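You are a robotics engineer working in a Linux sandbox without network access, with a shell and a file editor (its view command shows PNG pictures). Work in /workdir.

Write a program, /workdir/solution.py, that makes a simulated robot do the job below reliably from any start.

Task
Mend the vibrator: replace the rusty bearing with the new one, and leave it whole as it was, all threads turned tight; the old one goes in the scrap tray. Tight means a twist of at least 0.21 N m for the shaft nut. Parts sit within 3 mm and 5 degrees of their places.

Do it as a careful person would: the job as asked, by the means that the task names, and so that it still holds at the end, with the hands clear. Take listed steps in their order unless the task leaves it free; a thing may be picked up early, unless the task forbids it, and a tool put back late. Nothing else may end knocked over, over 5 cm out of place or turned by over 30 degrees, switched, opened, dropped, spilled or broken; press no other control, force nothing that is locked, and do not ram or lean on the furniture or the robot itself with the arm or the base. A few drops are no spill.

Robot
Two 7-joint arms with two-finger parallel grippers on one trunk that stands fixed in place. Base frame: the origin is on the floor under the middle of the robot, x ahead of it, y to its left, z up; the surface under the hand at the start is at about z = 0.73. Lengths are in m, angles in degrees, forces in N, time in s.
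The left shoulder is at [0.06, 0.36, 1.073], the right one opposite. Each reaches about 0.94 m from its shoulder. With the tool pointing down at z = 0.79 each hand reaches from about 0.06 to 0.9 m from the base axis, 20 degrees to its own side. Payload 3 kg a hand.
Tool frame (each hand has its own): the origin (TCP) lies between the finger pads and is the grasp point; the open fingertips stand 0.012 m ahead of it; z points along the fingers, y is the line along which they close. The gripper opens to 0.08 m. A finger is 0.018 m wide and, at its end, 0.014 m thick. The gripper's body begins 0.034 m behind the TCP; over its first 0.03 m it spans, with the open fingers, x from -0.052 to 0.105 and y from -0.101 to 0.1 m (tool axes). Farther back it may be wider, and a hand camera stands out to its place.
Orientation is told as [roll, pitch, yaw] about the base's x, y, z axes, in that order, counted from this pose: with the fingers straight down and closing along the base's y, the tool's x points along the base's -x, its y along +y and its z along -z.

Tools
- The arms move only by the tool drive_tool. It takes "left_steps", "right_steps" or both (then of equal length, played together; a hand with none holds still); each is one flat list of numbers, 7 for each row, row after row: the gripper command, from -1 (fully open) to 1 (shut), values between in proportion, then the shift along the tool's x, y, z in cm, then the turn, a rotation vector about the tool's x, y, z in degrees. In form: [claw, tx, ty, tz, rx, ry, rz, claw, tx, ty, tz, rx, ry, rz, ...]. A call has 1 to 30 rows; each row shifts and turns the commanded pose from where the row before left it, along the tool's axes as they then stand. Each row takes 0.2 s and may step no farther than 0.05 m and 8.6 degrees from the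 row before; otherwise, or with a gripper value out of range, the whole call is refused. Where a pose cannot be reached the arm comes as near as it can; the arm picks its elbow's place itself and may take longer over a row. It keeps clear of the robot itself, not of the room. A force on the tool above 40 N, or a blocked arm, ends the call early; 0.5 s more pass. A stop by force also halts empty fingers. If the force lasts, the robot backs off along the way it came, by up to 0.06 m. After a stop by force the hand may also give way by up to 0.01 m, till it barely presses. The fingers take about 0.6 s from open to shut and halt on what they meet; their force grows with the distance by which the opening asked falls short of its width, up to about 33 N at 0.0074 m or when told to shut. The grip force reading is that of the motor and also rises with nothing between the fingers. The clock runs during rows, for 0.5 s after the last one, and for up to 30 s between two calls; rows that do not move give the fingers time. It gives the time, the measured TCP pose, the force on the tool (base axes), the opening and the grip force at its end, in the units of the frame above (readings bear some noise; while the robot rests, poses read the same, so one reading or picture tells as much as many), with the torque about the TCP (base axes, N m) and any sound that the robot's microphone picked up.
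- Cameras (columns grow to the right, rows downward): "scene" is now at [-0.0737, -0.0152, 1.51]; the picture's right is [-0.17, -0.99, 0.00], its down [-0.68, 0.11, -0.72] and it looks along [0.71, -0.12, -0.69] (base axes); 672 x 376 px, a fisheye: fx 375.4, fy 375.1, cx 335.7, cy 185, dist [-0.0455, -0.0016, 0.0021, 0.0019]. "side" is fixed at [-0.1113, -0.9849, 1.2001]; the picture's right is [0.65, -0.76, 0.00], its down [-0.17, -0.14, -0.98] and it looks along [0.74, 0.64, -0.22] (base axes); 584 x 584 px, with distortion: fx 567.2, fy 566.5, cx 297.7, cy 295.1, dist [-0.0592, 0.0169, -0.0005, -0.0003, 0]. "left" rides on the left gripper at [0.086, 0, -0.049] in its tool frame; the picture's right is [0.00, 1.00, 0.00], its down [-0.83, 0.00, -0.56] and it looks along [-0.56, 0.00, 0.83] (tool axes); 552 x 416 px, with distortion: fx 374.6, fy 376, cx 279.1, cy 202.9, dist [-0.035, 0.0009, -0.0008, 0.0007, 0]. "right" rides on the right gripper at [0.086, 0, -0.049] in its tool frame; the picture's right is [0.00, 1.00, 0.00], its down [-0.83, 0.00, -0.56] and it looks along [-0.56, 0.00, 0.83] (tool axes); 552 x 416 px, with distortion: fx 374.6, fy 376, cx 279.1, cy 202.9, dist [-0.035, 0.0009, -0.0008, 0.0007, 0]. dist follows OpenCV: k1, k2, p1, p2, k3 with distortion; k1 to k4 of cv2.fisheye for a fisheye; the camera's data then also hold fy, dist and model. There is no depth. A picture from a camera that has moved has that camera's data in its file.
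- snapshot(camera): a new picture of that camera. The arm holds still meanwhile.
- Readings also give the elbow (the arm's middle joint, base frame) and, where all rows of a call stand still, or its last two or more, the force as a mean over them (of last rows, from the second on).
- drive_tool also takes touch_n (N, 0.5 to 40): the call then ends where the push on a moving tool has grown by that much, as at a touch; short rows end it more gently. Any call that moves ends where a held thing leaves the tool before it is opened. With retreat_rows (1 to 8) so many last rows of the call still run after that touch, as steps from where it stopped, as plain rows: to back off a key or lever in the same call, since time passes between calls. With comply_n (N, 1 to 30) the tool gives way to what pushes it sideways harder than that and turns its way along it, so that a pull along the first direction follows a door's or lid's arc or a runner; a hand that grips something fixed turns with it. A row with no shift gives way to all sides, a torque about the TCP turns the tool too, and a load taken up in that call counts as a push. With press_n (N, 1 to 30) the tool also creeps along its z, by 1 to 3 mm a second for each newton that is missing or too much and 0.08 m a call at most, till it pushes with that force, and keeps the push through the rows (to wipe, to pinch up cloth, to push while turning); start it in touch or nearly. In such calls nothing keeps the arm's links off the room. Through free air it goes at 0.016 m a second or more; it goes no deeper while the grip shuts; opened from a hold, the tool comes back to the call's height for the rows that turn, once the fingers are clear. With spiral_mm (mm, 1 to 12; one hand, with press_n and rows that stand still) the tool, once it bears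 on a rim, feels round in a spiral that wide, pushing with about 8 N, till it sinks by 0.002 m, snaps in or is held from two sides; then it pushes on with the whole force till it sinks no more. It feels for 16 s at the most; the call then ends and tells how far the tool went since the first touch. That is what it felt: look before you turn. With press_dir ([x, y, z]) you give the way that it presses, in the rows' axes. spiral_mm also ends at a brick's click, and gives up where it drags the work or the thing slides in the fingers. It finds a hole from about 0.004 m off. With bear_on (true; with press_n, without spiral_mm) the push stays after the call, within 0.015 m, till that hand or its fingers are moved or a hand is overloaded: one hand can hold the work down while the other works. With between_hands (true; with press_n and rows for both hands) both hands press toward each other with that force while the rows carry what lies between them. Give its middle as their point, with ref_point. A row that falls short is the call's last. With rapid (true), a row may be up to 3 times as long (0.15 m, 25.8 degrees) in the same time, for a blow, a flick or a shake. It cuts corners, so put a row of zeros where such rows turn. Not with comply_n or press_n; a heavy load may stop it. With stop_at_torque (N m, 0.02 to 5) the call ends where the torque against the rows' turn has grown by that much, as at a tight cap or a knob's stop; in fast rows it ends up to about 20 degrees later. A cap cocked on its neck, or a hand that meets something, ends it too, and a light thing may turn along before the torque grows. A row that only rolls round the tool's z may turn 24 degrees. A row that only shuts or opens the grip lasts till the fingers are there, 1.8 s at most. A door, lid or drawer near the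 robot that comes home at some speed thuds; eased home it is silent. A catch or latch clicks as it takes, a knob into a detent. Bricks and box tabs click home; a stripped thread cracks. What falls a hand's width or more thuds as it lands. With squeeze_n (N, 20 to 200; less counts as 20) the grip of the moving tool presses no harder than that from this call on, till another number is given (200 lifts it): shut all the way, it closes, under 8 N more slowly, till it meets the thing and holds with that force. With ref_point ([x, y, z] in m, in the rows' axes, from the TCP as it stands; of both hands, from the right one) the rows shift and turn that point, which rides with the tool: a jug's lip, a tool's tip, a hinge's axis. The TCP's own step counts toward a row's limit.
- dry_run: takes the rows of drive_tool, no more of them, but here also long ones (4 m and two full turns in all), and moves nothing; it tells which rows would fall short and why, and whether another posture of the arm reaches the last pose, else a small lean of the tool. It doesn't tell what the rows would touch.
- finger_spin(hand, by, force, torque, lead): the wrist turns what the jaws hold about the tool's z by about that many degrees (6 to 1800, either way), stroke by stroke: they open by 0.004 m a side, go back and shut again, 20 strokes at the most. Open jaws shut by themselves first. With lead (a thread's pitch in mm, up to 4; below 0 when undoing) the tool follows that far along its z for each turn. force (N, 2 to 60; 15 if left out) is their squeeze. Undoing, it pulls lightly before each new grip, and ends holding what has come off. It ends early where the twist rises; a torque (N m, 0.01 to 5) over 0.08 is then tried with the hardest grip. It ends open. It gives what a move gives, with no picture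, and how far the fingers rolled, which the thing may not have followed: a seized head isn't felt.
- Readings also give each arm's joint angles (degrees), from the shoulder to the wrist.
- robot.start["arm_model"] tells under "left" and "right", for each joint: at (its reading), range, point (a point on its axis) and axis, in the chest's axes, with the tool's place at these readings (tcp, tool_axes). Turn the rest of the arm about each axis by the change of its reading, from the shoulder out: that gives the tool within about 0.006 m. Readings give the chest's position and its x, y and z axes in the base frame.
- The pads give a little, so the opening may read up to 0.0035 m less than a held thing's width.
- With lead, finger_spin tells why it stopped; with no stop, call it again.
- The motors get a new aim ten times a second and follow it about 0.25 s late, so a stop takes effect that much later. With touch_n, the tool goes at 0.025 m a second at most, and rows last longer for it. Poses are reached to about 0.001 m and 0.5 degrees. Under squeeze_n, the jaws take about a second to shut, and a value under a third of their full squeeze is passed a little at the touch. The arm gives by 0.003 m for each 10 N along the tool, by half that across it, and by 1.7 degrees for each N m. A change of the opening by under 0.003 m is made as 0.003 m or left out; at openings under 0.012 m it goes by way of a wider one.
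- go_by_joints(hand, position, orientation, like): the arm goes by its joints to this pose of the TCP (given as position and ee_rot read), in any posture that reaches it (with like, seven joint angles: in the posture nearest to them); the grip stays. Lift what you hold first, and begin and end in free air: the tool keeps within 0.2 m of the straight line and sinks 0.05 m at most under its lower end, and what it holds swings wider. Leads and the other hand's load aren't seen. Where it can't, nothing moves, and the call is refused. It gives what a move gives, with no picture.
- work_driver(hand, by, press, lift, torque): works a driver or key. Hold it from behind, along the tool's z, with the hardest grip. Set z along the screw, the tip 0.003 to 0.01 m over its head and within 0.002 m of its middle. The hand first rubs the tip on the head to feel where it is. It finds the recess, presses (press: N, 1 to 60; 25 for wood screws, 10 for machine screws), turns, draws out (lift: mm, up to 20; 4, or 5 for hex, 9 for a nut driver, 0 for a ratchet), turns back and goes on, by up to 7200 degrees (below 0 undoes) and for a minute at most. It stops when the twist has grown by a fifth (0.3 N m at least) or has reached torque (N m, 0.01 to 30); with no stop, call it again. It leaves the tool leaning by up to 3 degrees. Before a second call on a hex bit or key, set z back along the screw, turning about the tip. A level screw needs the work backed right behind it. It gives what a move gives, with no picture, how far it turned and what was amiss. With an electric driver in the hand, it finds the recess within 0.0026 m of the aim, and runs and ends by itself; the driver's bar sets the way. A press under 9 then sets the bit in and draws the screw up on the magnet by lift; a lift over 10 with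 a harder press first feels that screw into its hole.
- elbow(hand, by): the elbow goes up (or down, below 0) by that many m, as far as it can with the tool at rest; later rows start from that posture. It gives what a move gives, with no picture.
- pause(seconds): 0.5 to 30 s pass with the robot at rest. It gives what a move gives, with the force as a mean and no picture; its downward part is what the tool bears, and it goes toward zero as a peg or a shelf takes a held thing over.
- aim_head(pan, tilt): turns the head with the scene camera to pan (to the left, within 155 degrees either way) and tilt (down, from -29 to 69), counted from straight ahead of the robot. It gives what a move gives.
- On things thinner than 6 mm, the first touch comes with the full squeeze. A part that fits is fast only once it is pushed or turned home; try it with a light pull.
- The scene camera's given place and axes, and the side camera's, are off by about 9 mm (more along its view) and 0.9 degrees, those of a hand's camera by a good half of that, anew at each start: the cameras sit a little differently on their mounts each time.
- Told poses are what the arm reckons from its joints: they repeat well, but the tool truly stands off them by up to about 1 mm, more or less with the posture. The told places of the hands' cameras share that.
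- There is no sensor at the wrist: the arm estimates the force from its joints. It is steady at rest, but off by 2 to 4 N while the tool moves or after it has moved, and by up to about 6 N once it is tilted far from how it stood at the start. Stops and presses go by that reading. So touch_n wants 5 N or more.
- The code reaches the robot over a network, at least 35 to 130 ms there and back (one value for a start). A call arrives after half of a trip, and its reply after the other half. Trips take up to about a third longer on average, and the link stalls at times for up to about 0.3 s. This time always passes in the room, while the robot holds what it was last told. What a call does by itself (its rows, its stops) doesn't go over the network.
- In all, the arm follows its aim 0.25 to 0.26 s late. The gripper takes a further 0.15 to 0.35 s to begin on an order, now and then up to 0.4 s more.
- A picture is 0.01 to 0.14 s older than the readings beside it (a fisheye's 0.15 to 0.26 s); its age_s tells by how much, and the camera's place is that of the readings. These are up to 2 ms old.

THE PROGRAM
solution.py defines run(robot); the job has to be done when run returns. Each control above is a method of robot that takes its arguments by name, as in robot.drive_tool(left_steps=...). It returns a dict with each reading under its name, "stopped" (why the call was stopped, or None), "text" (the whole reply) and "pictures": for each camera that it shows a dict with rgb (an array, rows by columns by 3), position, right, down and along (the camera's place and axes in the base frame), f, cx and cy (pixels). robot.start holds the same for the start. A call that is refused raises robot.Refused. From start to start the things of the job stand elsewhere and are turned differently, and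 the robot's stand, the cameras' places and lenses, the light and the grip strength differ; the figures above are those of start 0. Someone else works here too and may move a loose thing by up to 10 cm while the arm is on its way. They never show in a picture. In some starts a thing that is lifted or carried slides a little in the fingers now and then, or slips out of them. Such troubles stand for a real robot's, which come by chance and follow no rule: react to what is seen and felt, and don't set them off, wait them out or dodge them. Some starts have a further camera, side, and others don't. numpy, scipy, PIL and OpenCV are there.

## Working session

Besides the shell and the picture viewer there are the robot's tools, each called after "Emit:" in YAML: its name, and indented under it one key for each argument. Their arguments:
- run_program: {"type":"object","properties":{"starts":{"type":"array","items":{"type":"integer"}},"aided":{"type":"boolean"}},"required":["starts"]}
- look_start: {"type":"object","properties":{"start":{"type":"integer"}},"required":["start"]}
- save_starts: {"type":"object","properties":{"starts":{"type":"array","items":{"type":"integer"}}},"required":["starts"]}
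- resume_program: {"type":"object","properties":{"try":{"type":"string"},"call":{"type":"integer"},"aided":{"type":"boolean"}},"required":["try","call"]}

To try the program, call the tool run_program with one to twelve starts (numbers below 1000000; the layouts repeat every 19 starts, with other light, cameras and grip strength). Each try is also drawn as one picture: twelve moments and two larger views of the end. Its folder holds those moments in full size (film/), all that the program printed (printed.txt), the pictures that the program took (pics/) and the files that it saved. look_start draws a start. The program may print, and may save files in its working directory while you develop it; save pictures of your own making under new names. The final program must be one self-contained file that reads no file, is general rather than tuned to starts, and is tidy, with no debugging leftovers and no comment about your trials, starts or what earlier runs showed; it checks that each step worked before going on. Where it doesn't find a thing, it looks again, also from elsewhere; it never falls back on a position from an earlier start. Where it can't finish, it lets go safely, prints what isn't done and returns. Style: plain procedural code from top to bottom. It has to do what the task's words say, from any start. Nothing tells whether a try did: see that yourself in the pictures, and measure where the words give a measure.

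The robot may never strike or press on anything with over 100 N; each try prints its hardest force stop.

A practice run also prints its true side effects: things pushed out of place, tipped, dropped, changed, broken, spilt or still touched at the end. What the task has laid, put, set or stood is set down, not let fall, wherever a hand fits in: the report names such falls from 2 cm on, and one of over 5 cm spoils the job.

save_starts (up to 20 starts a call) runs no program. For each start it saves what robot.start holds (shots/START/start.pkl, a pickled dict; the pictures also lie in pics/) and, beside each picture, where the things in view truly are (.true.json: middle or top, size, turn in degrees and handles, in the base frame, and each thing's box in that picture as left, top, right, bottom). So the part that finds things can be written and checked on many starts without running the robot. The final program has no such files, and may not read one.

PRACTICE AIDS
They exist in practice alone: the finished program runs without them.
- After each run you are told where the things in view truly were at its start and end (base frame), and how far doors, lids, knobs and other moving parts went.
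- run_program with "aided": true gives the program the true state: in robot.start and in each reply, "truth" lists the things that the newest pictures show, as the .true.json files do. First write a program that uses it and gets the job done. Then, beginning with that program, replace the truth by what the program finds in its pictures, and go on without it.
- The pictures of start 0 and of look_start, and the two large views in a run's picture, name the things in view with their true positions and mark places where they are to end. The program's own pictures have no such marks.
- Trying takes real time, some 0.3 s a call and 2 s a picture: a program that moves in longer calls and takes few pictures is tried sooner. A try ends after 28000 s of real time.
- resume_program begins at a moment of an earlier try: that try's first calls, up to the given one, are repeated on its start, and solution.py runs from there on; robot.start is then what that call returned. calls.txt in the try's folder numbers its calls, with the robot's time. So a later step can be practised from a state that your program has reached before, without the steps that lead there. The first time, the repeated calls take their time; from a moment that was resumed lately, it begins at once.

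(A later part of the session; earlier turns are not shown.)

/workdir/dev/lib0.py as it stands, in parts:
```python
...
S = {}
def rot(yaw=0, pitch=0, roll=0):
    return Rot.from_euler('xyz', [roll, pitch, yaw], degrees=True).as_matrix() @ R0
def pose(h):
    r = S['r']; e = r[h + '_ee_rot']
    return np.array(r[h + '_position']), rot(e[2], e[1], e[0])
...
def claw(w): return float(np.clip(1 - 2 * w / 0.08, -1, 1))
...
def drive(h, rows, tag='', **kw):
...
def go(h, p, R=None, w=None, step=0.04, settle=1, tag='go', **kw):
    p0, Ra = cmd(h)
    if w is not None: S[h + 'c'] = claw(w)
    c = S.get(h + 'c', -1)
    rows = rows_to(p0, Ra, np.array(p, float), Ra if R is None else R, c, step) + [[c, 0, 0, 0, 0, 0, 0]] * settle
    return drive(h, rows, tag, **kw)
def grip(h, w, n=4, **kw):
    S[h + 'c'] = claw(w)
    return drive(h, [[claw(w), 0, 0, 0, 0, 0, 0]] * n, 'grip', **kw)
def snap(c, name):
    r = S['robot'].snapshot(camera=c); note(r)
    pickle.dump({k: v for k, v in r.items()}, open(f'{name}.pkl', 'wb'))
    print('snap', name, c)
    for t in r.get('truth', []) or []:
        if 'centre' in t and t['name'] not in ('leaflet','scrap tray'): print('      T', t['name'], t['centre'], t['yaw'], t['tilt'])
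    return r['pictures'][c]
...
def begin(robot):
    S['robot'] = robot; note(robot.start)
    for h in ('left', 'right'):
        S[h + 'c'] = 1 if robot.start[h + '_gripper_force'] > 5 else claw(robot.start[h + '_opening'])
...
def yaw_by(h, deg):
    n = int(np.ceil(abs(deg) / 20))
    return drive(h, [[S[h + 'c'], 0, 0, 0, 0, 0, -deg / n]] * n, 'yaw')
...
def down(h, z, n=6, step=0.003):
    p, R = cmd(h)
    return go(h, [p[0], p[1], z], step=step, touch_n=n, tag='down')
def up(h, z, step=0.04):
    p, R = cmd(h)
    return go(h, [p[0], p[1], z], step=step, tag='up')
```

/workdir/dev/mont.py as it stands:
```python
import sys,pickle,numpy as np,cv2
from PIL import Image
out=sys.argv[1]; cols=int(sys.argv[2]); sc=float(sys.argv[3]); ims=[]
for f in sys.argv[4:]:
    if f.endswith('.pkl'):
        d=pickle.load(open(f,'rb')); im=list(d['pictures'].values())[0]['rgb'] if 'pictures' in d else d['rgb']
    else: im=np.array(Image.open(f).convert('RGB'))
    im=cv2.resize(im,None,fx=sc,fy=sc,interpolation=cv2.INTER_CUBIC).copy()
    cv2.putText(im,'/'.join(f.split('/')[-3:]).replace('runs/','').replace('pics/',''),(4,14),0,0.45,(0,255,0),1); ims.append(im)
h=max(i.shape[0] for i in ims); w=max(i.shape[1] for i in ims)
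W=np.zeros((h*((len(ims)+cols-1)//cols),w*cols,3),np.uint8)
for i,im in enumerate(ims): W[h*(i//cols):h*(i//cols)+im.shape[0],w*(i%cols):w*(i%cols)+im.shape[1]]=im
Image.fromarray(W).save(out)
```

View /tmp/a.png

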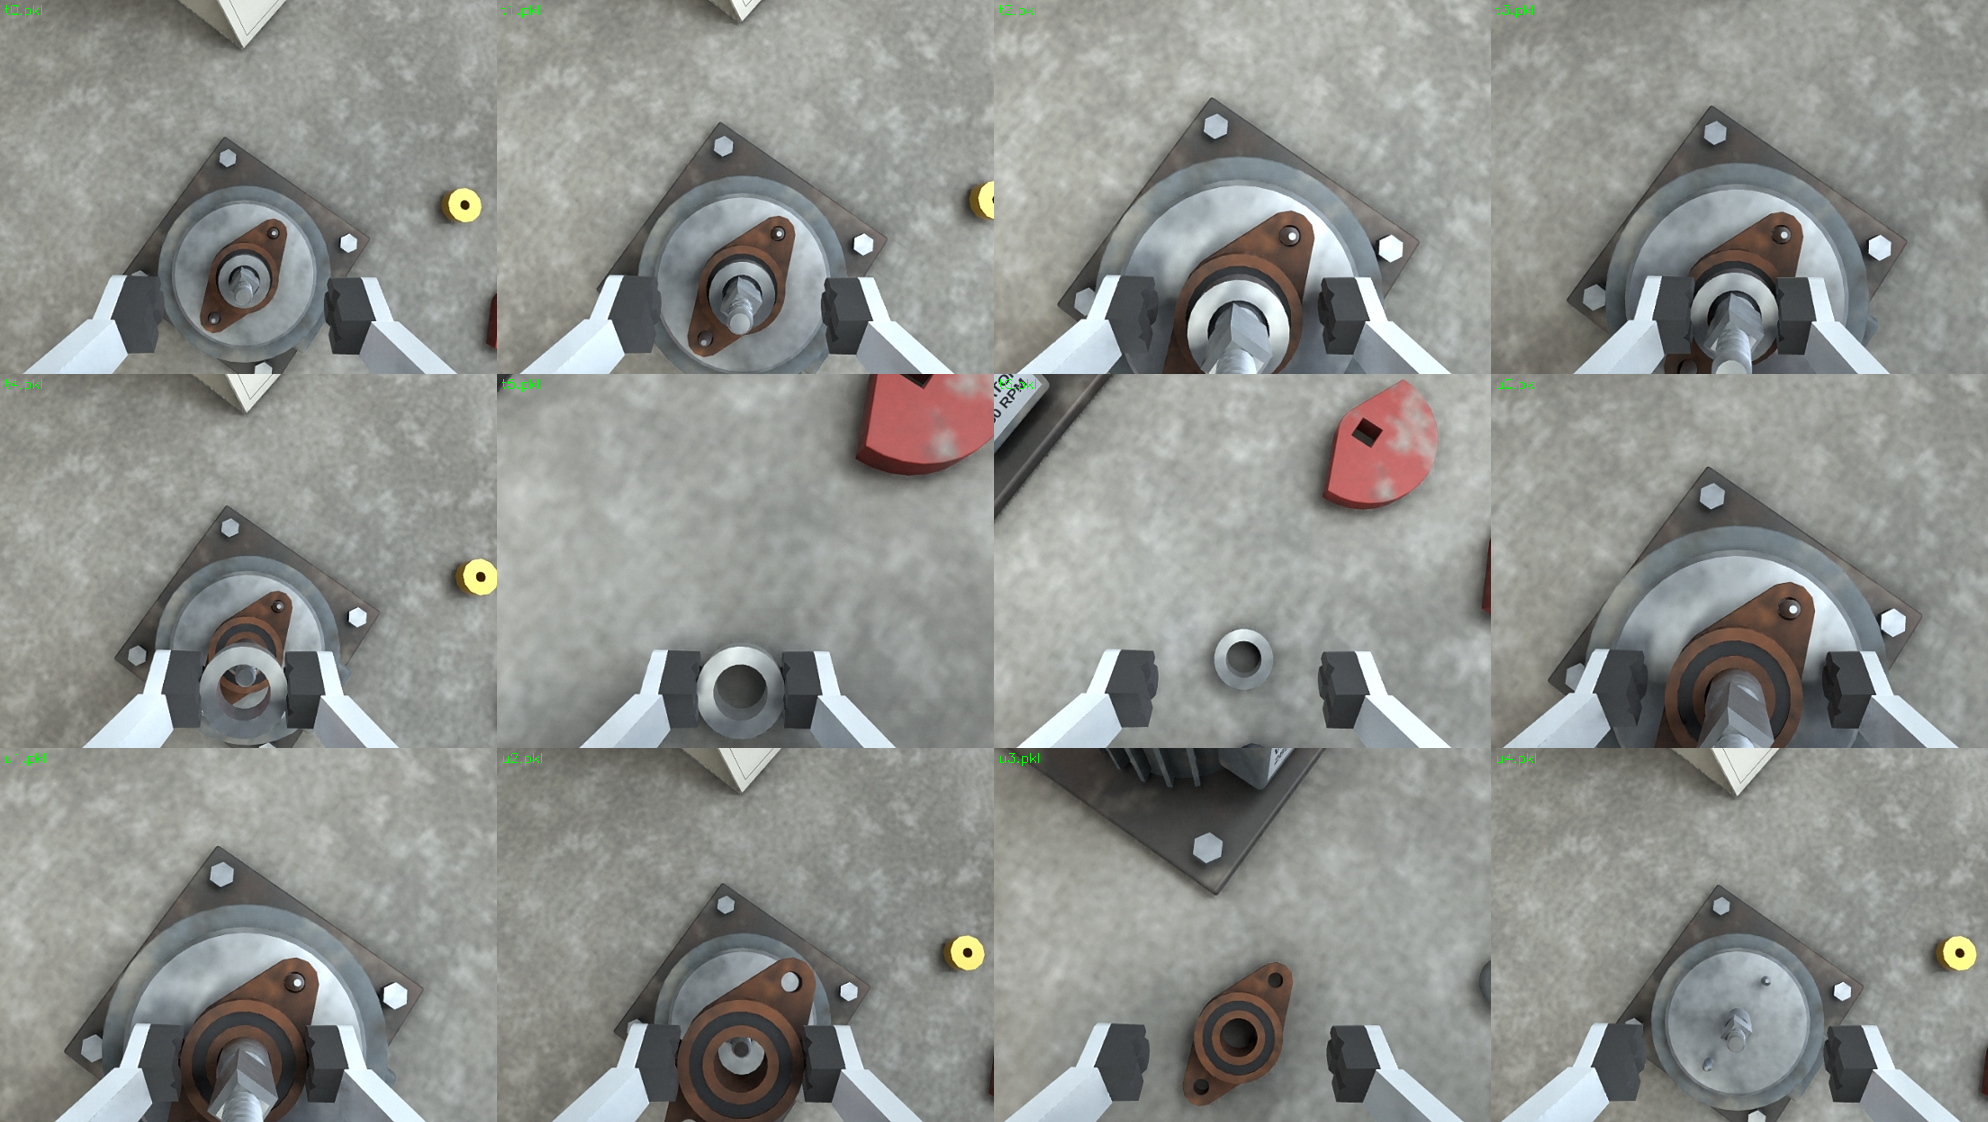

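View /tmp/b.png

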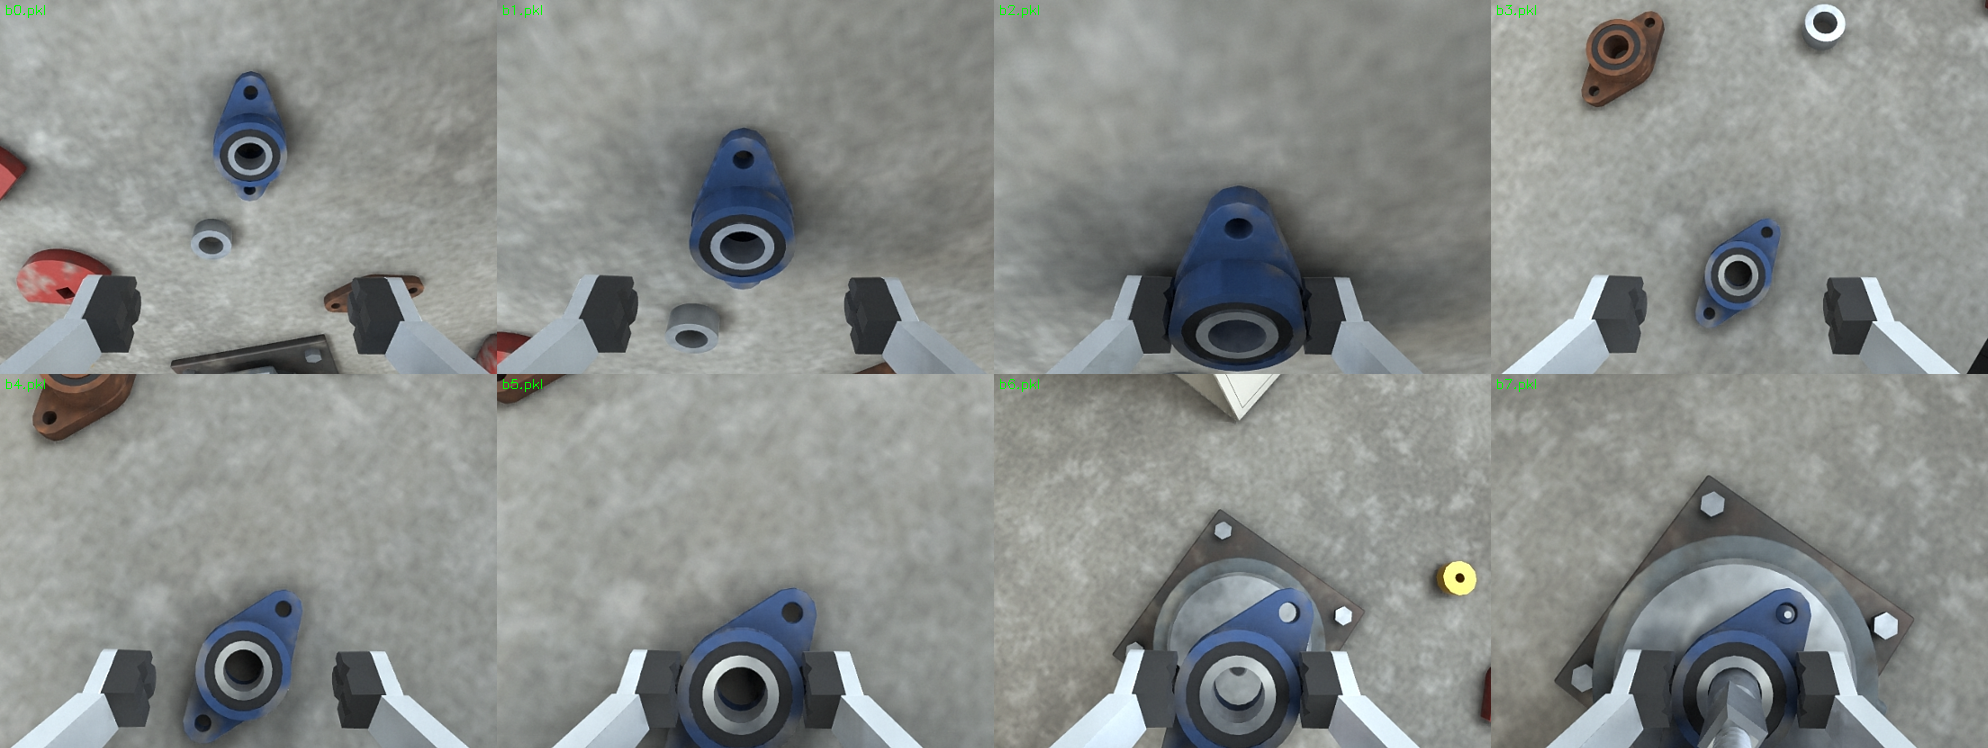

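```bash
cd /workdir/dev; tail -2 ../runs/005_start0/calls.txt; cat >> lib0.py <<'E'
def fine(h, p, R, tol=0.0005, n=2):
    p = np.array(p, float); go(h, p, R)
    for i in range(n):
        q, Q = pose(h); e = p - q
        if np.linalg.norm(e[:2]) < tol: break
        drive(h, [[S[h + 'c'], *(Q.T @ e * 70), 0, 0, 0], [S[h + 'c'], 0, 0, 0, 0, 0, 0]], 'fine')
        S[h + 'cmd'] = (p, R)
def tr(name):
    for t in S['r'].get('truth', []):
        if t['name'] == name: print('      TT', name, t['centre'], t['yaw'], t['tilt'])
E
cat > e5.py <<'E'
def run(robot):
    begin(robot)
    c = np.array([0.73, -0.15]); h = 'right'; T = rot(125, 42)
    grip(h, 0.06); up(h, 0.93); snap(h, 'a0')
    go(h, [0.499, -0.121, 0.93], T, w=0.055); fine(h, [0.499, -0.121, 0.78], T); snap(h, 'a1'); down(h, 0.747); grip(h, 0); up(h, 0.92)
    fine(h, [*c, 0.915], T); snap(h, 'a2'); down(h, 0.84); snap(h, 'a3'); grip(h, 0.05); up(h, 0.93); snap(h, 'a4')
    for k, (w, err) in enumerate((([0.399, -0.25], [0.0012, 0.0]), ([0.501, -0.251], [0.0, 0.0015]))):
        go(h, [*w, 0.93], rot(90), w=0.075); fine(h, [*w, 0.78], rot(90)); snap(h, f'w{k}0'); down(h, 0.7435); grip(h, 0); snap(h, f'w{k}1'); up(h, 0.92)
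        fine(h, [c[0] - 0.012 + err[0], c[1] + err[1], 0.91], rot(90)); snap(h, f'w{k}2'); down(h, 0.85); snap(h, f'w{k}3')
        down(h, 0.85, 12); snap(h, f'w{k}4')
        grip(h, 0.075); up(h, 0.93); snap(h, f'w{k}5')
    n = [0.6, -0.301]
    go(h, [*n, 0.93], rot(90), w=0.055); fine(h, [*n, 0.78], rot(90)); snap(h, 'n0'); down(h, 0.7445); grip(h, 0); snap(h, 'n1'); up(h, 0.92)
    go(h, [*c, 0.92], rot(180))
    fine(h, [*c, 0.915], rot(180)); snap(h, 'n2'); down(h, 0.88); snap(h, 'n3')
E
cat lib0.py e5.py > ../solution.py
```

```text
172 433.5 s drive_tool
173 433.6 s snapshot
```

Emit:
resume_program:
  try: "005_start0"
  call: 173
  aided: true

```text
start 0: the program ran to its end; ended at 529 s after 70 calls; force stops 0; side effects: vb nut is still touched; picture: runs/006_start0/film.png
truly, at the start (base frame, m): new bearing middle [0.436, -0.072, 0.74], turned -19.0 degrees; weight cover middle [0.73, -0.15, 0.867], turned -90.0 degrees; scrap tray top [0.778, 0.143, 0.734], turned -102.0 degrees
truly, at the end (base frame, m): new bearing middle [0.73, -0.151, 0.827], turned 89.0 degrees; spacer collar middle [0.73, -0.15, 0.843], turned -87.0 degrees; half-moon weight middle [0.719, -0.15, 0.855], turned -90.0 degrees; half-moon weight middle [0.718, -0.15, 0.867], turned -90.0 degrees; shaft nut middle [0.73, -0.15, 0.888], turned 178.0 degrees; weight cover middle [0.5, -0.449, 0.786], turned -90.0 degrees; rusty bearing middle [0.601, -0.021, 0.74], turned -90.0 degrees; scrap tray top [0.778, 0.143, 0.734], turned -102.0 degrees; scrap tray middle [0.778, 0.143, 0.745], turned -102.0 degrees; leaflet middle [0.928, -0.526, 0.863], turned -94.0 degrees
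3, -0.15, 0.843] -87.0 0
      T half-moon weight [0.719, -0.15, 0.855] -90.0 0
      T half-moon weight [0.718, -0.15, 0.867] -90.0 0
      T shaft nut [0.6, -0.301, 0.738] 88.0 0
      T weight cover [0.5, -0.449, 0.786] -90.0 0
      T rusty bearing [0.601, -0.021, 0.74] -90.0 0
[517.9] down right p=[0.6002, -0.3013, 0.7443] e=[-0.1, 0.1, 89.9] F=[0.2, -1.2, 0.1] M=[0.13, -0.04, 0.08] o=0.0545 g=0.1 stop=None
[519.7] grip right p=[0.6003, -0.3013, 0.7444] e=[-0.1, 0.1, 89.9] F=[0.4, -1.2, 0.1] M=[0.13, -0.04, 0.09] o=0.0294 g=33.4 stop=None
snap n1 right
      T new bearing [0.73, -0.151, 0.827] 89.0 0
      T spacer collar [0.73, -0.15, 0.843] -87.0 0
      T half-moon weight [0.719, -0.15, 0.855] -90.0 0
      T half-moon weight [0.718, -0.15, 0.867] -90.0 0
      T shaft nut [0.6, -0.301, 0.738] 88.0 0
      T weight cover [0.5, -0.449, 0.786] -90.0 0
      T rusty bearing [0.601, -0.021, 0.74] -90.0 0
[521.6] up right p=[0.5996, -0.3013, 0.9196] e=[-0.1, 0.1, 89.9] F=[0.5, -0.9, -0.8] M=[0.15, -0.04, -0.05] o=0.0294 g=33.5 stop=None
[524.8] go right p=[0.7305, -0.1505, 0.9192] e=[-0.3, 0.1, 179.8] F=[-1.4, -0.3, -2.1] M=[-0.09, -0.28, 0.07] o=0.0294 g=32.8 stop=None
[525.8] go right p=[0.7307, -0.151, 0.9148] e=[-0.3, 0.1, 179.7] F=[-1.1, 0.4, -1.4] M=[-0.02, -0.29, 0.09] o=0.0294 g=32.4 stop=None
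[526.8] fine right p=[0.7298, -0.1497, 0.9149] e=[-0.3, 0.1, 179.7] F=[-0.8, 0.1, -1.0] M=[0.0, -0.29, 0.07] o=0.0294 g=33.4 stop=None
snap n2 right
      T new bearing [0.73, -0.151, 0.827] 89.0 0
      T spacer collar [0.73, -0.15, 0.843] -87.0 0
      T half-moon weight [0.719, -0.15, 0.855] -90.0 0
      T half-moon weight [0.718, -0.15, 0.867] -90.0 0
      T shaft nut [0.729, -0.15, 0.908] 178.0 0
      T weight cover [0.5, -0.449, 0.786] -90.0 0
      T rusty bearing [0.601, -0.021, 0.74] -90.0 0
[529.2] down right p=[0.7306, -0.1497, 0.8949] e=[-0.3, 0.1, 179.7] F=[1.1, 0.3, 0.0] M=[-0.1, -0.17, -0.01] o=0.0294 g=32.4 stop=stopped in row 9 (right hand): the force on the tool changed by as much as was asked; the commanded pose now lies on the row's line, as far along as the tool got
snap n3 right
      T new bearing [0.73, -0.151, 0.827] 89.0 0
      T spacer collar [0.73, -0.15, 0.843] -87.0 0
      T half-moon weight [0.719, -0.15, 0.855] -90.0 0
      T half-moon weight [0.718, -0.15, 0.867] -90.0 0
      T shaft nut [0.73, -0.15, 0.888] 178.0 0
      T weight cover [0.5, -0.449, 0.786] -90.0 0
      T rusty bearing [0.601, -0.021, 0.74] -90.0 0
```

```bash
cd /workdir; tail -1 runs/006_start0/calls.txt; cat runs/006_start0/printed.txt | cut -c1-150 | grep -v ' T ' | grep -v '] go\|] up'; cd runs/006_start0;  python ../../dev/mont.py /tmp/a.png 5 0.72 a?.pkl w??.pkl n?.pkl
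```

```text
243 529.3 s snapshot
[435.4] grip right p=[0.731, -0.1515, 0.841] e=[0.2, 41.9, 125.2] F=[-1.1, -1.8, -3.7] M=[-0.03, -0.11, 0.31] o=0.0605 g=0.1 stop=None
snap a0 right
[441.4] fine right p=[0.499, -0.1214, 0.7796] e=[-0.1, 42.0, 124.6] F=[-1.0, -2.1, -2.9] M=[-0.02, -0.16, 0.06] o=0.0554 g=0.2 stop=None
snap a1 right
[444.7] down right p=[0.4995, -0.121, 0.7476] e=[-0.1, 42.1, 124.6] F=[-1.6, -1.1, -2.2] M=[-0.07, -0.06, 0.28] o=0.0554 g=0.0 stop=None
[446.5] grip right p=[0.4995, -0.121, 0.7476] e=[-0.1, 42.0, 124.6] F=[-1.5, -1.0, -2.2] M=[-0.06, -0.07, 0.27] o=0.0262 g=32.9 stop=None
[451.4] fine right p=[0.7304, -0.1502, 0.9155] e=[-0.1, 42.0, 124.7] F=[-0.8, -3.1, -3.3] M=[0.11, -0.26, 0.15] o=0.0262 g=33.0 stop=None
snap a2 right
[456.8] down right p=[0.7305, -0.1495, 0.8545] e=[-0.1, 42.0, 124.7] F=[-2.1, -1.6, -1.1] M=[0.0, -0.29, 0.18] o=0.0262 g=33.0 stop=stopped in row 24 
snap a3 right
[458.7] grip right p=[0.73, -0.1496, 0.8545] e=[-0.1, 42.0, 124.7] F=[-1.9, -1.7, -1.8] M=[-0.02, -0.23, 0.1] o=0.0501 g=0.1 stop=None
snap a4 right
[465.2] fine right p=[0.3988, -0.2497, 0.7801] e=[-0.1, 0.1, 89.8] F=[0.9, -0.1, -1.3] M=[-0.01, 0.09, 0.13] o=0.0752 g=0.1 stop=None
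snap w00 right
[468.7] down right p=[0.3987, -0.2497, 0.7433] e=[-0.1, 0.1, 89.9] F=[0.5, -0.3, -0.5] M=[-0.04, 0.02, -0.03] o=0.0752 g=0.0 stop=None
[470.5] grip right p=[0.3987, -0.2498, 0.7433] e=[-0.1, 0.1, 89.9] F=[-0.6, -0.7, -0.3] M=[-0.01, -0.02, -0.05] o=0.0524 g=32.7 stop=None
snap w01 right
[476.0] fine right p=[0.7191, -0.1496, 0.9109] e=[0.0, 0.1, 89.9] F=[-0.2, -0.3, -4.0] M=[-0.04, -0.05, 0.1] o=0.0524 g=33.0 stop=None
snap w02 right
[479.0] down right p=[0.7194, -0.1497, 0.8842] e=[-0.1, 0.1, 89.9] F=[-0.4, -1.0, -2.1] M=[0.09, -0.2, 0.19] o=0.0524 g=32.8 stop=stopped in row 11 (r
snap w03 right
[481.8] down right p=[0.7189, -0.1496, 0.8623] e=[0.0, 0.1, 89.9] F=[-1.2, 0.7, -2.2] M=[-0.34, -0.32, 0.13] o=0.0524 g=33.1 stop=stopped in row 11 (r
snap w04 right
[483.7] grip right p=[0.7189, -0.1496, 0.8623] e=[0.0, 0.1, 89.9] F=[-1.0, 0.8, 0.5] M=[-0.34, -0.33, 0.13] o=0.0745 g=0.0 stop=None
snap w05 right
[489.8] fine right p=[0.5014, -0.2508, 0.7805] e=[-0.1, 0.1, 89.9] F=[-0.3, 0.7, -1.7] M=[-0.15, 0.03, -0.04] o=0.0745 g=0.1 stop=None
snap w10 right
[493.2] down right p=[0.5013, -0.2508, 0.7437] e=[-0.1, 0.1, 89.9] F=[-1.6, 1.3, -1.2] M=[-0.02, -0.13, 0.18] o=0.0745 g=0.0 stop=None
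[495.0] grip right p=[0.5011, -0.2508, 0.7436] e=[-0.1, 0.1, 89.8] F=[-2.1, 1.2, -1.2] M=[-0.02, -0.17, 0.18] o=0.0524 g=32.9 stop=None
snap w11 right
[500.1] fine right p=[0.7182, -0.149, 0.9105] e=[-0.1, 0.1, 89.9] F=[-0.5, -1.6, -2.5] M=[0.14, -0.09, 0.03] o=0.0524 g=33.0 stop=None
[501.1] fine right p=[0.7174, -0.1488, 0.9097] e=[-0.1, 0.1, 89.9] F=[-0.4, -1.4, -2.6] M=[0.1, -0.1, 0.06] o=0.0524 g=33.5 stop=None
snap w12 right
[504.6] down right p=[0.7182, -0.149, 0.8747] e=[-0.1, 0.1, 89.8] F=[-0.8, -1.6, -3.1] M=[0.14, -0.28, 0.11] o=0.0524 g=33.7 stop=stopped in row 14 (r
snap w13 right
[506.1] down right p=[0.7184, -0.149, 0.8746] e=[-0.1, 0.1, 89.9] F=[-0.8, -1.5, -3.1] M=[0.11, -0.32, 0.07] o=0.0524 g=33.0 stop=stopped in row 4 (ri
snap w14 right
[508.0] grip right p=[0.7176, -0.1478, 0.8746] e=[-0.1, 0.1, 89.9] F=[-0.5, -1.0, -1.5] M=[0.11, -0.2, 0.09] o=0.0745 g=0.0 stop=None
snap w15 right
[513.6] fine right p=[0.5995, -0.3004, 0.7798] e=[-0.1, 0.1, 89.9] F=[-1.0, -0.2, -0.9] M=[0.12, -0.16, 0.1] o=0.0545 g=0.1 stop=None
[514.6] fine right p=[0.6001, -0.3016, 0.7799] e=[-0.1, 0.1, 89.9] F=[-0.6, 0.6, -1.2] M=[0.0, -0.12, 0.1] o=0.0545 g=0.1 stop=None
snap n0 right
[517.9] down right p=[0.6002, -0.3013, 0.7443] e=[-0.1, 0.1, 89.9] F=[0.2, -1.2, 0.1] M=[0.13, -0.04, 0.08] o=0.0545 g=0.1 stop=None
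[519.7] grip right p=[0.6003, -0.3013, 0.7444] e=[-0.1, 0.1, 89.9] F=[0.4, -1.2, 0.1] M=[0.13, -0.04, 0.09] o=0.0294 g=33.4 stop=None
snap n1 right
[526.8] fine right p=[0.7298, -0.1497, 0.9149] e=[-0.3, 0.1, 179.7] F=[-0.8, 0.1, -1.0] M=[0.0, -0.29, 0.07] o=0.0294 g=33.4 stop=None
snap n2 right
[529.2] down right p=[0.7306, -0.1497, 0.8949] e=[-0.3, 0.1, 179.7] F=[1.1, 0.3, 0.0] M=[-0.1, -0.17, -0.01] o=0.0294 g=32.4 stop=stopped in row 9 (ri
snap n3 right
```

View /tmp/a.png

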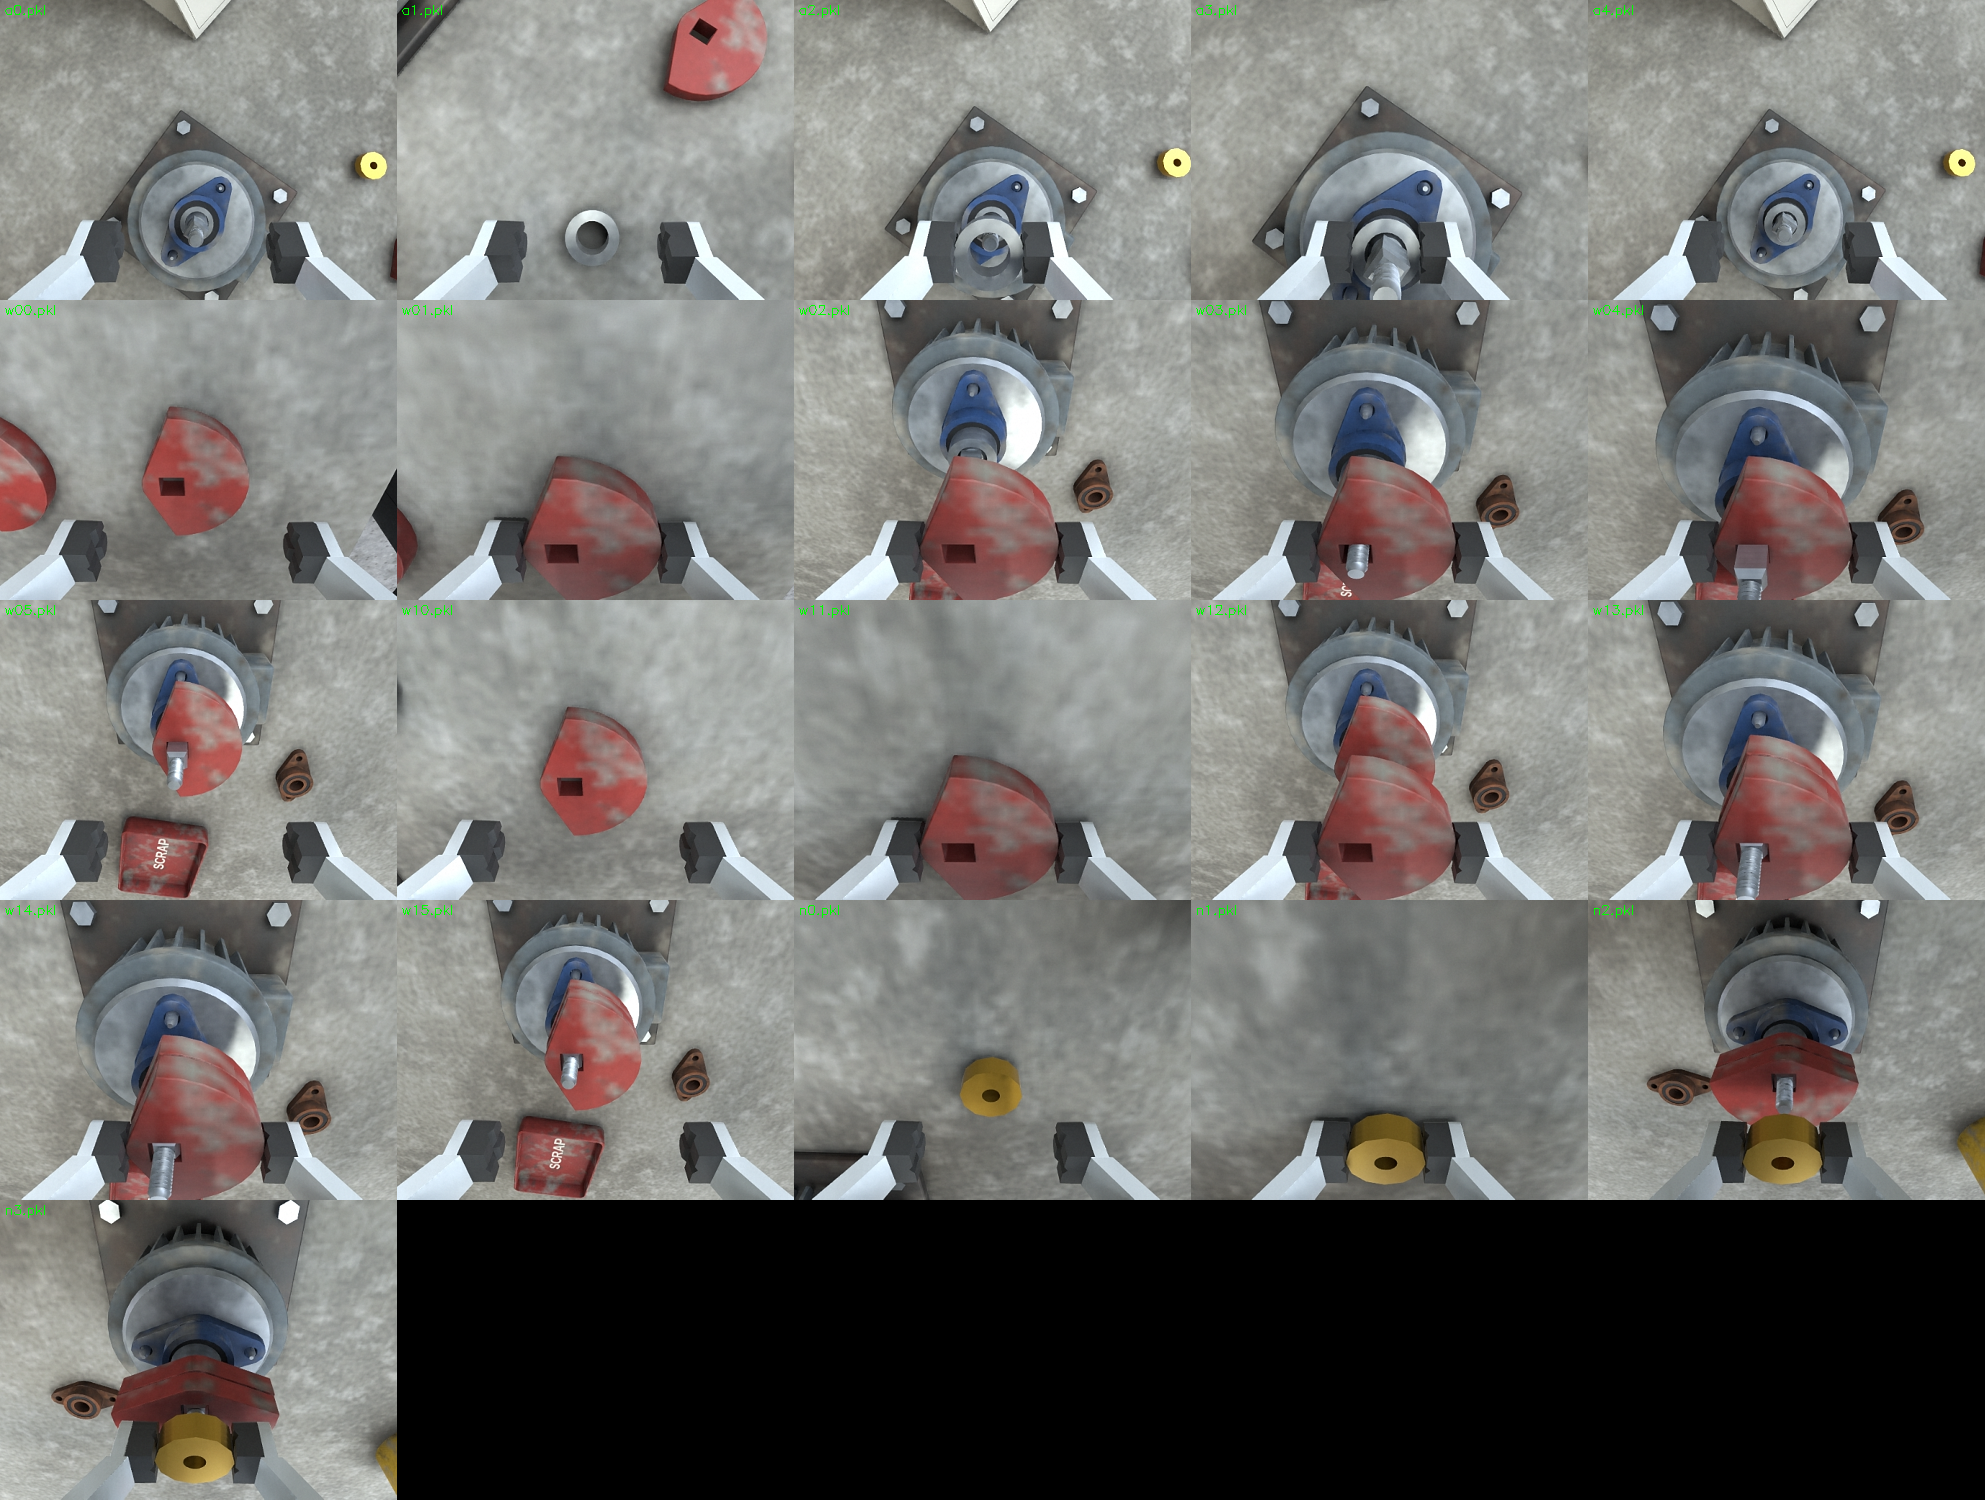

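```bash
cd /workdir/dev; cat > e6.py <<'E'
def run(robot):
    begin(robot)
    c = np.array([0.73, -0.15]); h = 'right'
    drive(h, [[1, 0, 0, 0.1, 0, 0, 0], [1, 0, 0, 0, 0, 0, 0]], 'push')
    for k in range(9):
        r = drive(h, [[1, 0, 0, 0.125 * 15 / 360, 0, 0, 15]] * 17, f'turn{k}', stop_at_torque=0.25)
        drive(h, [[1, 0, 0, 0, 0, 0, 0]] * 2, 'still')
        snap(h, f's{k}')
        if r['stopped']: break
        grip(h, 0.04, 1)
        S[h + 'c'] = claw(0.04); yaw_by(h, 255)
        grip(h, 0, 1)
    for k in range(14):
        drive(h, [[1, 0, 0, 0, 0, 0, 1.0]] + [[1, 0, 0, 0, 0, 0, 0]] * 3, 'tight')
        if k % 3 == 0: snap(h, f't{k}')
    grip(h, 0.04)
    snap(h, 'u')
E
cat lib0.py e6.py > ../solution.py
```

```text
(no output)
```

Emit:
resume_program:
  try: "006_start0"
  call: 243
  aided: true

```text
start 0: the program ran to its end; ended at 580 s after 37 calls; force stops 0; side effects: none; picture: runs/007_start0/film.png
truly, at the start (base frame, m): new bearing middle [0.436, -0.072, 0.74], turned -19.0 degrees; weight cover middle [0.73, -0.15, 0.867], turned -90.0 degrees; scrap tray top [0.778, 0.143, 0.734], turned -102.0 degrees
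truly, at the end (base frame, m): new bearing middle [0.73, -0.151, 0.827], turned 89.0 degrees; spacer collar middle [0.73, -0.15, 0.843], turned -87.0 degrees; half-moon weight middle [0.719, -0.15, 0.855], turned -90.0 degrees; half-moon weight middle [0.718, -0.15, 0.867], turned -90.0 degrees; shaft nut middle [0.73, -0.15, 0.886], turned -86.0 degrees; weight cover middle [0.5, -0.449, 0.786], turned -90.0 degrees; rusty bearing middle [0.601, -0.021, 0.74], turned -90.0 degrees; scrap tray top [0.778, 0.143, 0.734], turned -102.0 degrees; scrap tray middle [0.778, 0.143, 0.745], turned -102.0 degrees; leaflet middle [0.928, -0.526, 0.863], turned -94.0 degrees
ollar [0.73, -0.15, 0.843] -87.0 0
      T half-moon weight [0.719, -0.15, 0.855] -90.0 0
      T half-moon weight [0.718, -0.15, 0.867] -90.0 0
      T shaft nut [0.73, -0.15, 0.886] -79.0 0
      T weight cover [0.5, -0.449, 0.786] -90.0 0
      T rusty bearing [0.601, -0.021, 0.74] -90.0 0
[569.4] tight right p=[0.7297, -0.1499, 0.8907] e=[0.4, -0.3, 77.9] F=[-1.3, -0.6, -0.2] M=[0.0, -0.26, -0.03] o=0.0274 g=32.8 stop=None
[570.8] tight right p=[0.7297, -0.1499, 0.8907] e=[0.4, -0.3, 76.9] F=[-1.6, -0.6, 0.6] M=[0.01, -0.29, -0.02] o=0.0274 g=33.1 stop=None
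[572.2] tight right p=[0.7297, -0.1499, 0.8907] e=[0.5, -0.3, 75.9] F=[-1.3, -0.3, 0.4] M=[-0.02, -0.29, -0.06] o=0.0274 g=32.6 stop=None
snap t9 right
      T new bearing [0.73, -0.151, 0.827] 89.0 0
      T spacer collar [0.73, -0.15, 0.843] -87.0 0
      T half-moon weight [0.719, -0.15, 0.855] -90.0 0
      T half-moon weight [0.718, -0.15, 0.867] -90.0 0
      T shaft nut [0.73, -0.15, 0.886] -82.0 0
      T weight cover [0.5, -0.449, 0.786] -90.0 0
      T rusty bearing [0.601, -0.021, 0.74] -90.0 0
[573.7] tight right p=[0.7297, -0.1499, 0.8907] e=[0.3, -0.3, 74.9] F=[-1.0, 0.1, 0.6] M=[0.0, -0.22, -0.09] o=0.0274 g=33.4 stop=None
[575.1] tight right p=[0.7297, -0.1499, 0.8907] e=[0.4, -0.3, 73.9] F=[-0.9, 0.1, 0.4] M=[0.0, -0.12, -0.11] o=0.0274 g=33.6 stop=None
[576.5] tight right p=[0.7297, -0.1499, 0.8906] e=[0.4, -0.4, 73.0] F=[-2.0, 0.3, 0.3] M=[0.05, -0.18, -0.09] o=0.0274 g=33.2 stop=None
snap t12 right
      T new bearing [0.73, -0.151, 0.827] 89.0 0
      T spacer collar [0.73, -0.15, 0.843] -87.0 0
      T half-moon weight [0.719, -0.15, 0.855] -90.0 0
      T half-moon weight [0.718, -0.15, 0.867] -90.0 0
      T shaft nut [0.73, -0.15, 0.886] -85.0 0
      T weight cover [0.5, -0.449, 0.786] -90.0 0
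      T rusty bearing [0.601, -0.021, 0.74] -90.0 0
[578.0] tight right p=[0.7297, -0.1499, 0.8906] e=[0.4, -0.4, 72.0] F=[-0.9, 0.2, 0.7] M=[0.06, -0.08, -0.06] o=0.0274 g=32.7 stop=None
[579.8] grip right p=[0.7297, -0.1499, 0.8907] e=[0.4, -0.4, 72.0] F=[-0.9, 0.1, 0.6] M=[0.06, -0.1, -0.07] o=0.0405 g=0.0 stop=None
snap u right
      T new bearing [0.73, -0.151, 0.827] 89.0 0
      T spacer collar [0.73, -0.15, 0.843] -87.0 0
      T half-moon weight [0.719, -0.15, 0.855] -90.0 0
      T half-moon weight [0.718, -0.15, 0.867] -90.0 0
      T shaft nut [0.73, -0.15, 0.886] -86.0 0
      T weight cover [0.5, -0.449, 0.786] -90.0 0
      T rusty bearing [0.601, -0.021, 0.74] -90.0 0
```

```bash
cd /workdir; cat runs/007_start0/printed.txt | cut -c1-250 | grep -v 'T new\|T weight cover\|T half\|T rusty\|T spacer'
```

```text
[530.3] push right p=[0.7306, -0.1498, 0.8948] e=[-0.3, 0.2, 179.7] F=[3.7, 0.7, 0.9] M=[-0.1, -0.14, 0.01] o=0.0294 g=32.8 stop=None
[536.3] turn0 right p=[0.7299, -0.1493, 0.8941] e=[-0.1, 0.1, -75.3] F=[0.8, 2.5, 1.1] M=[-0.15, -0.03, 0.03] o=0.0294 g=33.2 stop=None
[537.3] still right p=[0.7299, -0.1493, 0.8941] e=[-0.1, 0.2, -75.2] F=[0.3, 3.5, 1.6] M=[-0.15, -0.03, 0.01] o=0.0294 g=33.0 stop=None
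snap s0 right
      T shaft nut [0.73, -0.15, 0.887] -77.0 0
[538.6] grip right p=[0.7298, -0.15, 0.8922] e=[-0.1, 0.2, -75.2] F=[-1.3, 1.2, -0.4] M=[-0.15, -0.11, 0.1] o=0.0405 g=0.0 stop=None
[541.8] yaw right p=[0.7298, -0.1497, 0.8923] e=[0.2, 0.2, -179.9] F=[0.6, -0.9, -0.8] M=[0.03, -0.07, 0.15] o=0.0405 g=0.1 stop=None
[543.0] grip right p=[0.73, -0.1499, 0.8921] e=[0.2, 0.2, 179.9] F=[1.3, -0.5, -0.4] M=[0.04, 0.01, 0.19] o=0.0288 g=32.5 stop=None
[547.0] turn1 right p=[0.73, -0.1497, 0.8913] e=[0.1, 0.0, -75.3] F=[0.2, 0.7, 0.2] M=[-0.05, -0.06, 0.15] o=0.0285 g=33.1 stop=None
[548.0] still right p=[0.73, -0.1497, 0.8913] e=[0.1, 0.0, -75.1] F=[0.6, 0.9, 0.4] M=[-0.06, -0.07, 0.1] o=0.0285 g=32.6 stop=None
snap s1 right
      T shaft nut [0.73, -0.15, 0.887] 28.0 0
[549.2] grip right p=[0.7297, -0.15, 0.8906] e=[0.1, 0.0, -75.1] F=[0.2, 0.9, -2.3] M=[-0.11, -0.1, 0.14] o=0.0396 g=0.0 stop=None
[552.4] yaw right p=[0.7302, -0.1501, 0.8909] e=[0.0, -0.2, -179.7] F=[0.4, -0.7, -2.3] M=[0.09, -0.08, -0.07] o=0.0396 g=0.0 stop=None
[553.6] grip right p=[0.7297, -0.1497, 0.891] e=[0.1, 0.0, -179.9] F=[0.5, -1.1, -2.0] M=[0.02, -0.11, -0.06] o=0.0283 g=32.8 stop=None
[556.9] turn2 right p=[0.7297, -0.1499, 0.8907] e=[0.1, -0.2, 86.1] F=[-0.2, -0.8, 1.2] M=[0.0, -0.09, 0.1] o=0.0274 g=32.6 stop=stopped in row 8 (right hand): the torque grew by the amount asked; the commanded pose is now the measured one
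[557.9] still right p=[0.7298, -0.1499, 0.8907] e=[0.1, -0.2, 86.0] F=[0.0, -0.6, -0.1] M=[0.01, -0.06, 0.09] o=0.0274 g=32.6 stop=None
snap s2 right
      T shaft nut [0.73, -0.15, 0.886] -72.0 0
[559.4] tight right p=[0.7297, -0.1499, 0.8907] e=[0.1, -0.2, 85.0] F=[-0.2, -0.5, -0.1] M=[0.03, -0.08, 0.07] o=0.0274 g=32.7 stop=None
snap t0 right
      T shaft nut [0.73, -0.15, 0.886] -73.0 0
[560.9] tight right p=[0.7297, -0.1499, 0.8907] e=[0.2, -0.2, 84.0] F=[-0.2, 0.3, -0.1] M=[-0.04, -0.04, 0.04] o=0.0274 g=32.9 stop=None
[562.3] tight right p=[0.7297, -0.1499, 0.8907] e=[0.2, -0.2, 83.0] F=[0.5, -0.6, -0.3] M=[0.07, -0.04, 0.0] o=0.0274 g=33.0 stop=None
[563.7] tight right p=[0.7297, -0.1499, 0.8907] e=[0.3, -0.2, 82.1] F=[-0.3, -0.9, -0.1] M=[0.08, -0.12, 0.04] o=0.0274 g=32.6 stop=None
snap t3 right
      T shaft nut [0.73, -0.15, 0.886] -76.0 0
[565.2] tight right p=[0.7297, -0.1499, 0.8907] e=[0.4, -0.2, 81.1] F=[-0.4, -0.8, -0.2] M=[0.09, -0.14, 0.04] o=0.0274 g=32.5 stop=None
[566.6] tight right p=[0.7297, -0.1499, 0.8907] e=[0.4, -0.2, 80.1] F=[0.3, -1.1, -0.5] M=[0.15, -0.06, 0.04] o=0.0274 g=32.9 stop=None
[568.0] tight right p=[0.7297, -0.1499, 0.8907] e=[0.4, -0.3, 79.1] F=[-1.3, -0.7, -0.5] M=[0.03, -0.28, 0.02] o=0.0274 g=33.2 stop=None
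snap t6 right
      T shaft nut [0.73, -0.15, 0.886] -79.0 0
[569.4] tight right p=[0.7297, -0.1499, 0.8907] e=[0.4, -0.3, 77.9] F=[-1.3, -0.6, -0.2] M=[0.0, -0.26, -0.03] o=0.0274 g=32.8 stop=None
[570.8] tight right p=[0.7297, -0.1499, 0.8907] e=[0.4, -0.3, 76.9] F=[-1.6, -0.6, 0.6] M=[0.01, -0.29, -0.02] o=0.0274 g=33.1 stop=None
[572.2] tight right p=[0.7297, -0.1499, 0.8907] e=[0.5, -0.3, 75.9] F=[-1.3, -0.3, 0.4] M=[-0.02, -0.29, -0.06] o=0.0274 g=32.6 stop=None
snap t9 right
      T shaft nut [0.73, -0.15, 0.886] -82.0 0
[573.7] tight right p=[0.7297, -0.1499, 0.8907] e=[0.3, -0.3, 74.9] F=[-1.0, 0.1, 0.6] M=[0.0, -0.22, -0.09] o=0.0274 g=33.4 stop=None
[575.1] tight right p=[0.7297, -0.1499, 0.8907] e=[0.4, -0.3, 73.9] F=[-0.9, 0.1, 0.4] M=[0.0, -0.12, -0.11] o=0.0274 g=33.6 stop=None
[576.5] tight right p=[0.7297, -0.1499, 0.8906] e=[0.4, -0.4, 73.0] F=[-2.0, 0.3, 0.3] M=[0.05, -0.18, -0.09] o=0.0274 g=33.2 stop=None
snap t12 right
      T shaft nut [0.73, -0.15, 0.886] -85.0 0
[578.0] tight right p=[0.7297, -0.1499, 0.8906] e=[0.4, -0.4, 72.0] F=[-0.9, 0.2, 0.7] M=[0.06, -0.08, -0.06] o=0.0274 g=32.7 stop=None
[579.8] grip right p=[0.7297, -0.1499, 0.8907] e=[0.4, -0.4, 72.0] F=[-0.9, 0.1, 0.6] M=[0.06, -0.1, -0.07] o=0.0405 g=0.0 stop=None
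snap u right
      T shaft nut [0.73, -0.15, 0.886] -86.0 0
```

```bash
cd /workdir/dev; tail -1 ../runs/007_start0/calls.txt; cat > e6.py <<'E'
def run(robot):
    begin(robot)
    c = np.array([0.73, -0.15]); h = 'right'
    S[h + 'c'] = claw(0.04); yaw_by(h, 108)
    fine(h, [*c, 0.8915], rot(180))
    grip(h, 0, 1)
    for k in range(9):
        r = drive(h, [[1, 0, 0, 0.125 * 15 / 360, 0, 0, 15]] * 16, f'turn{k}', stop_at_torque=0.5)
        drive(h, [[1, 0, 0, 0, 0, 0, 0]] * 2, 'still')
        snap(h, f's{k}')
        if r['stopped']: break
        grip(h, 0.04, 1)
        S[h + 'c'] = claw(0.04); yaw_by(h, 240)
        grip(h, 0, 1)
    grip(h, 0.04, 3)
    grip(h, 0, 3)
    for k in range(20):
        drive(h, [[1, 0, 0, 0, 0, 0, 0.5 if k < 10 else 2]] + [[1, 0, 0, 0, 0, 0, 0]] * 2, 'tight')
        if k % 4 == 0: snap(h, f't{k}')
    grip(h, 0.04)
    snap(h, 'u')
E
cat lib0.py e6.py > ../solution.py
```

```text
280 579.9 s snapshot
```

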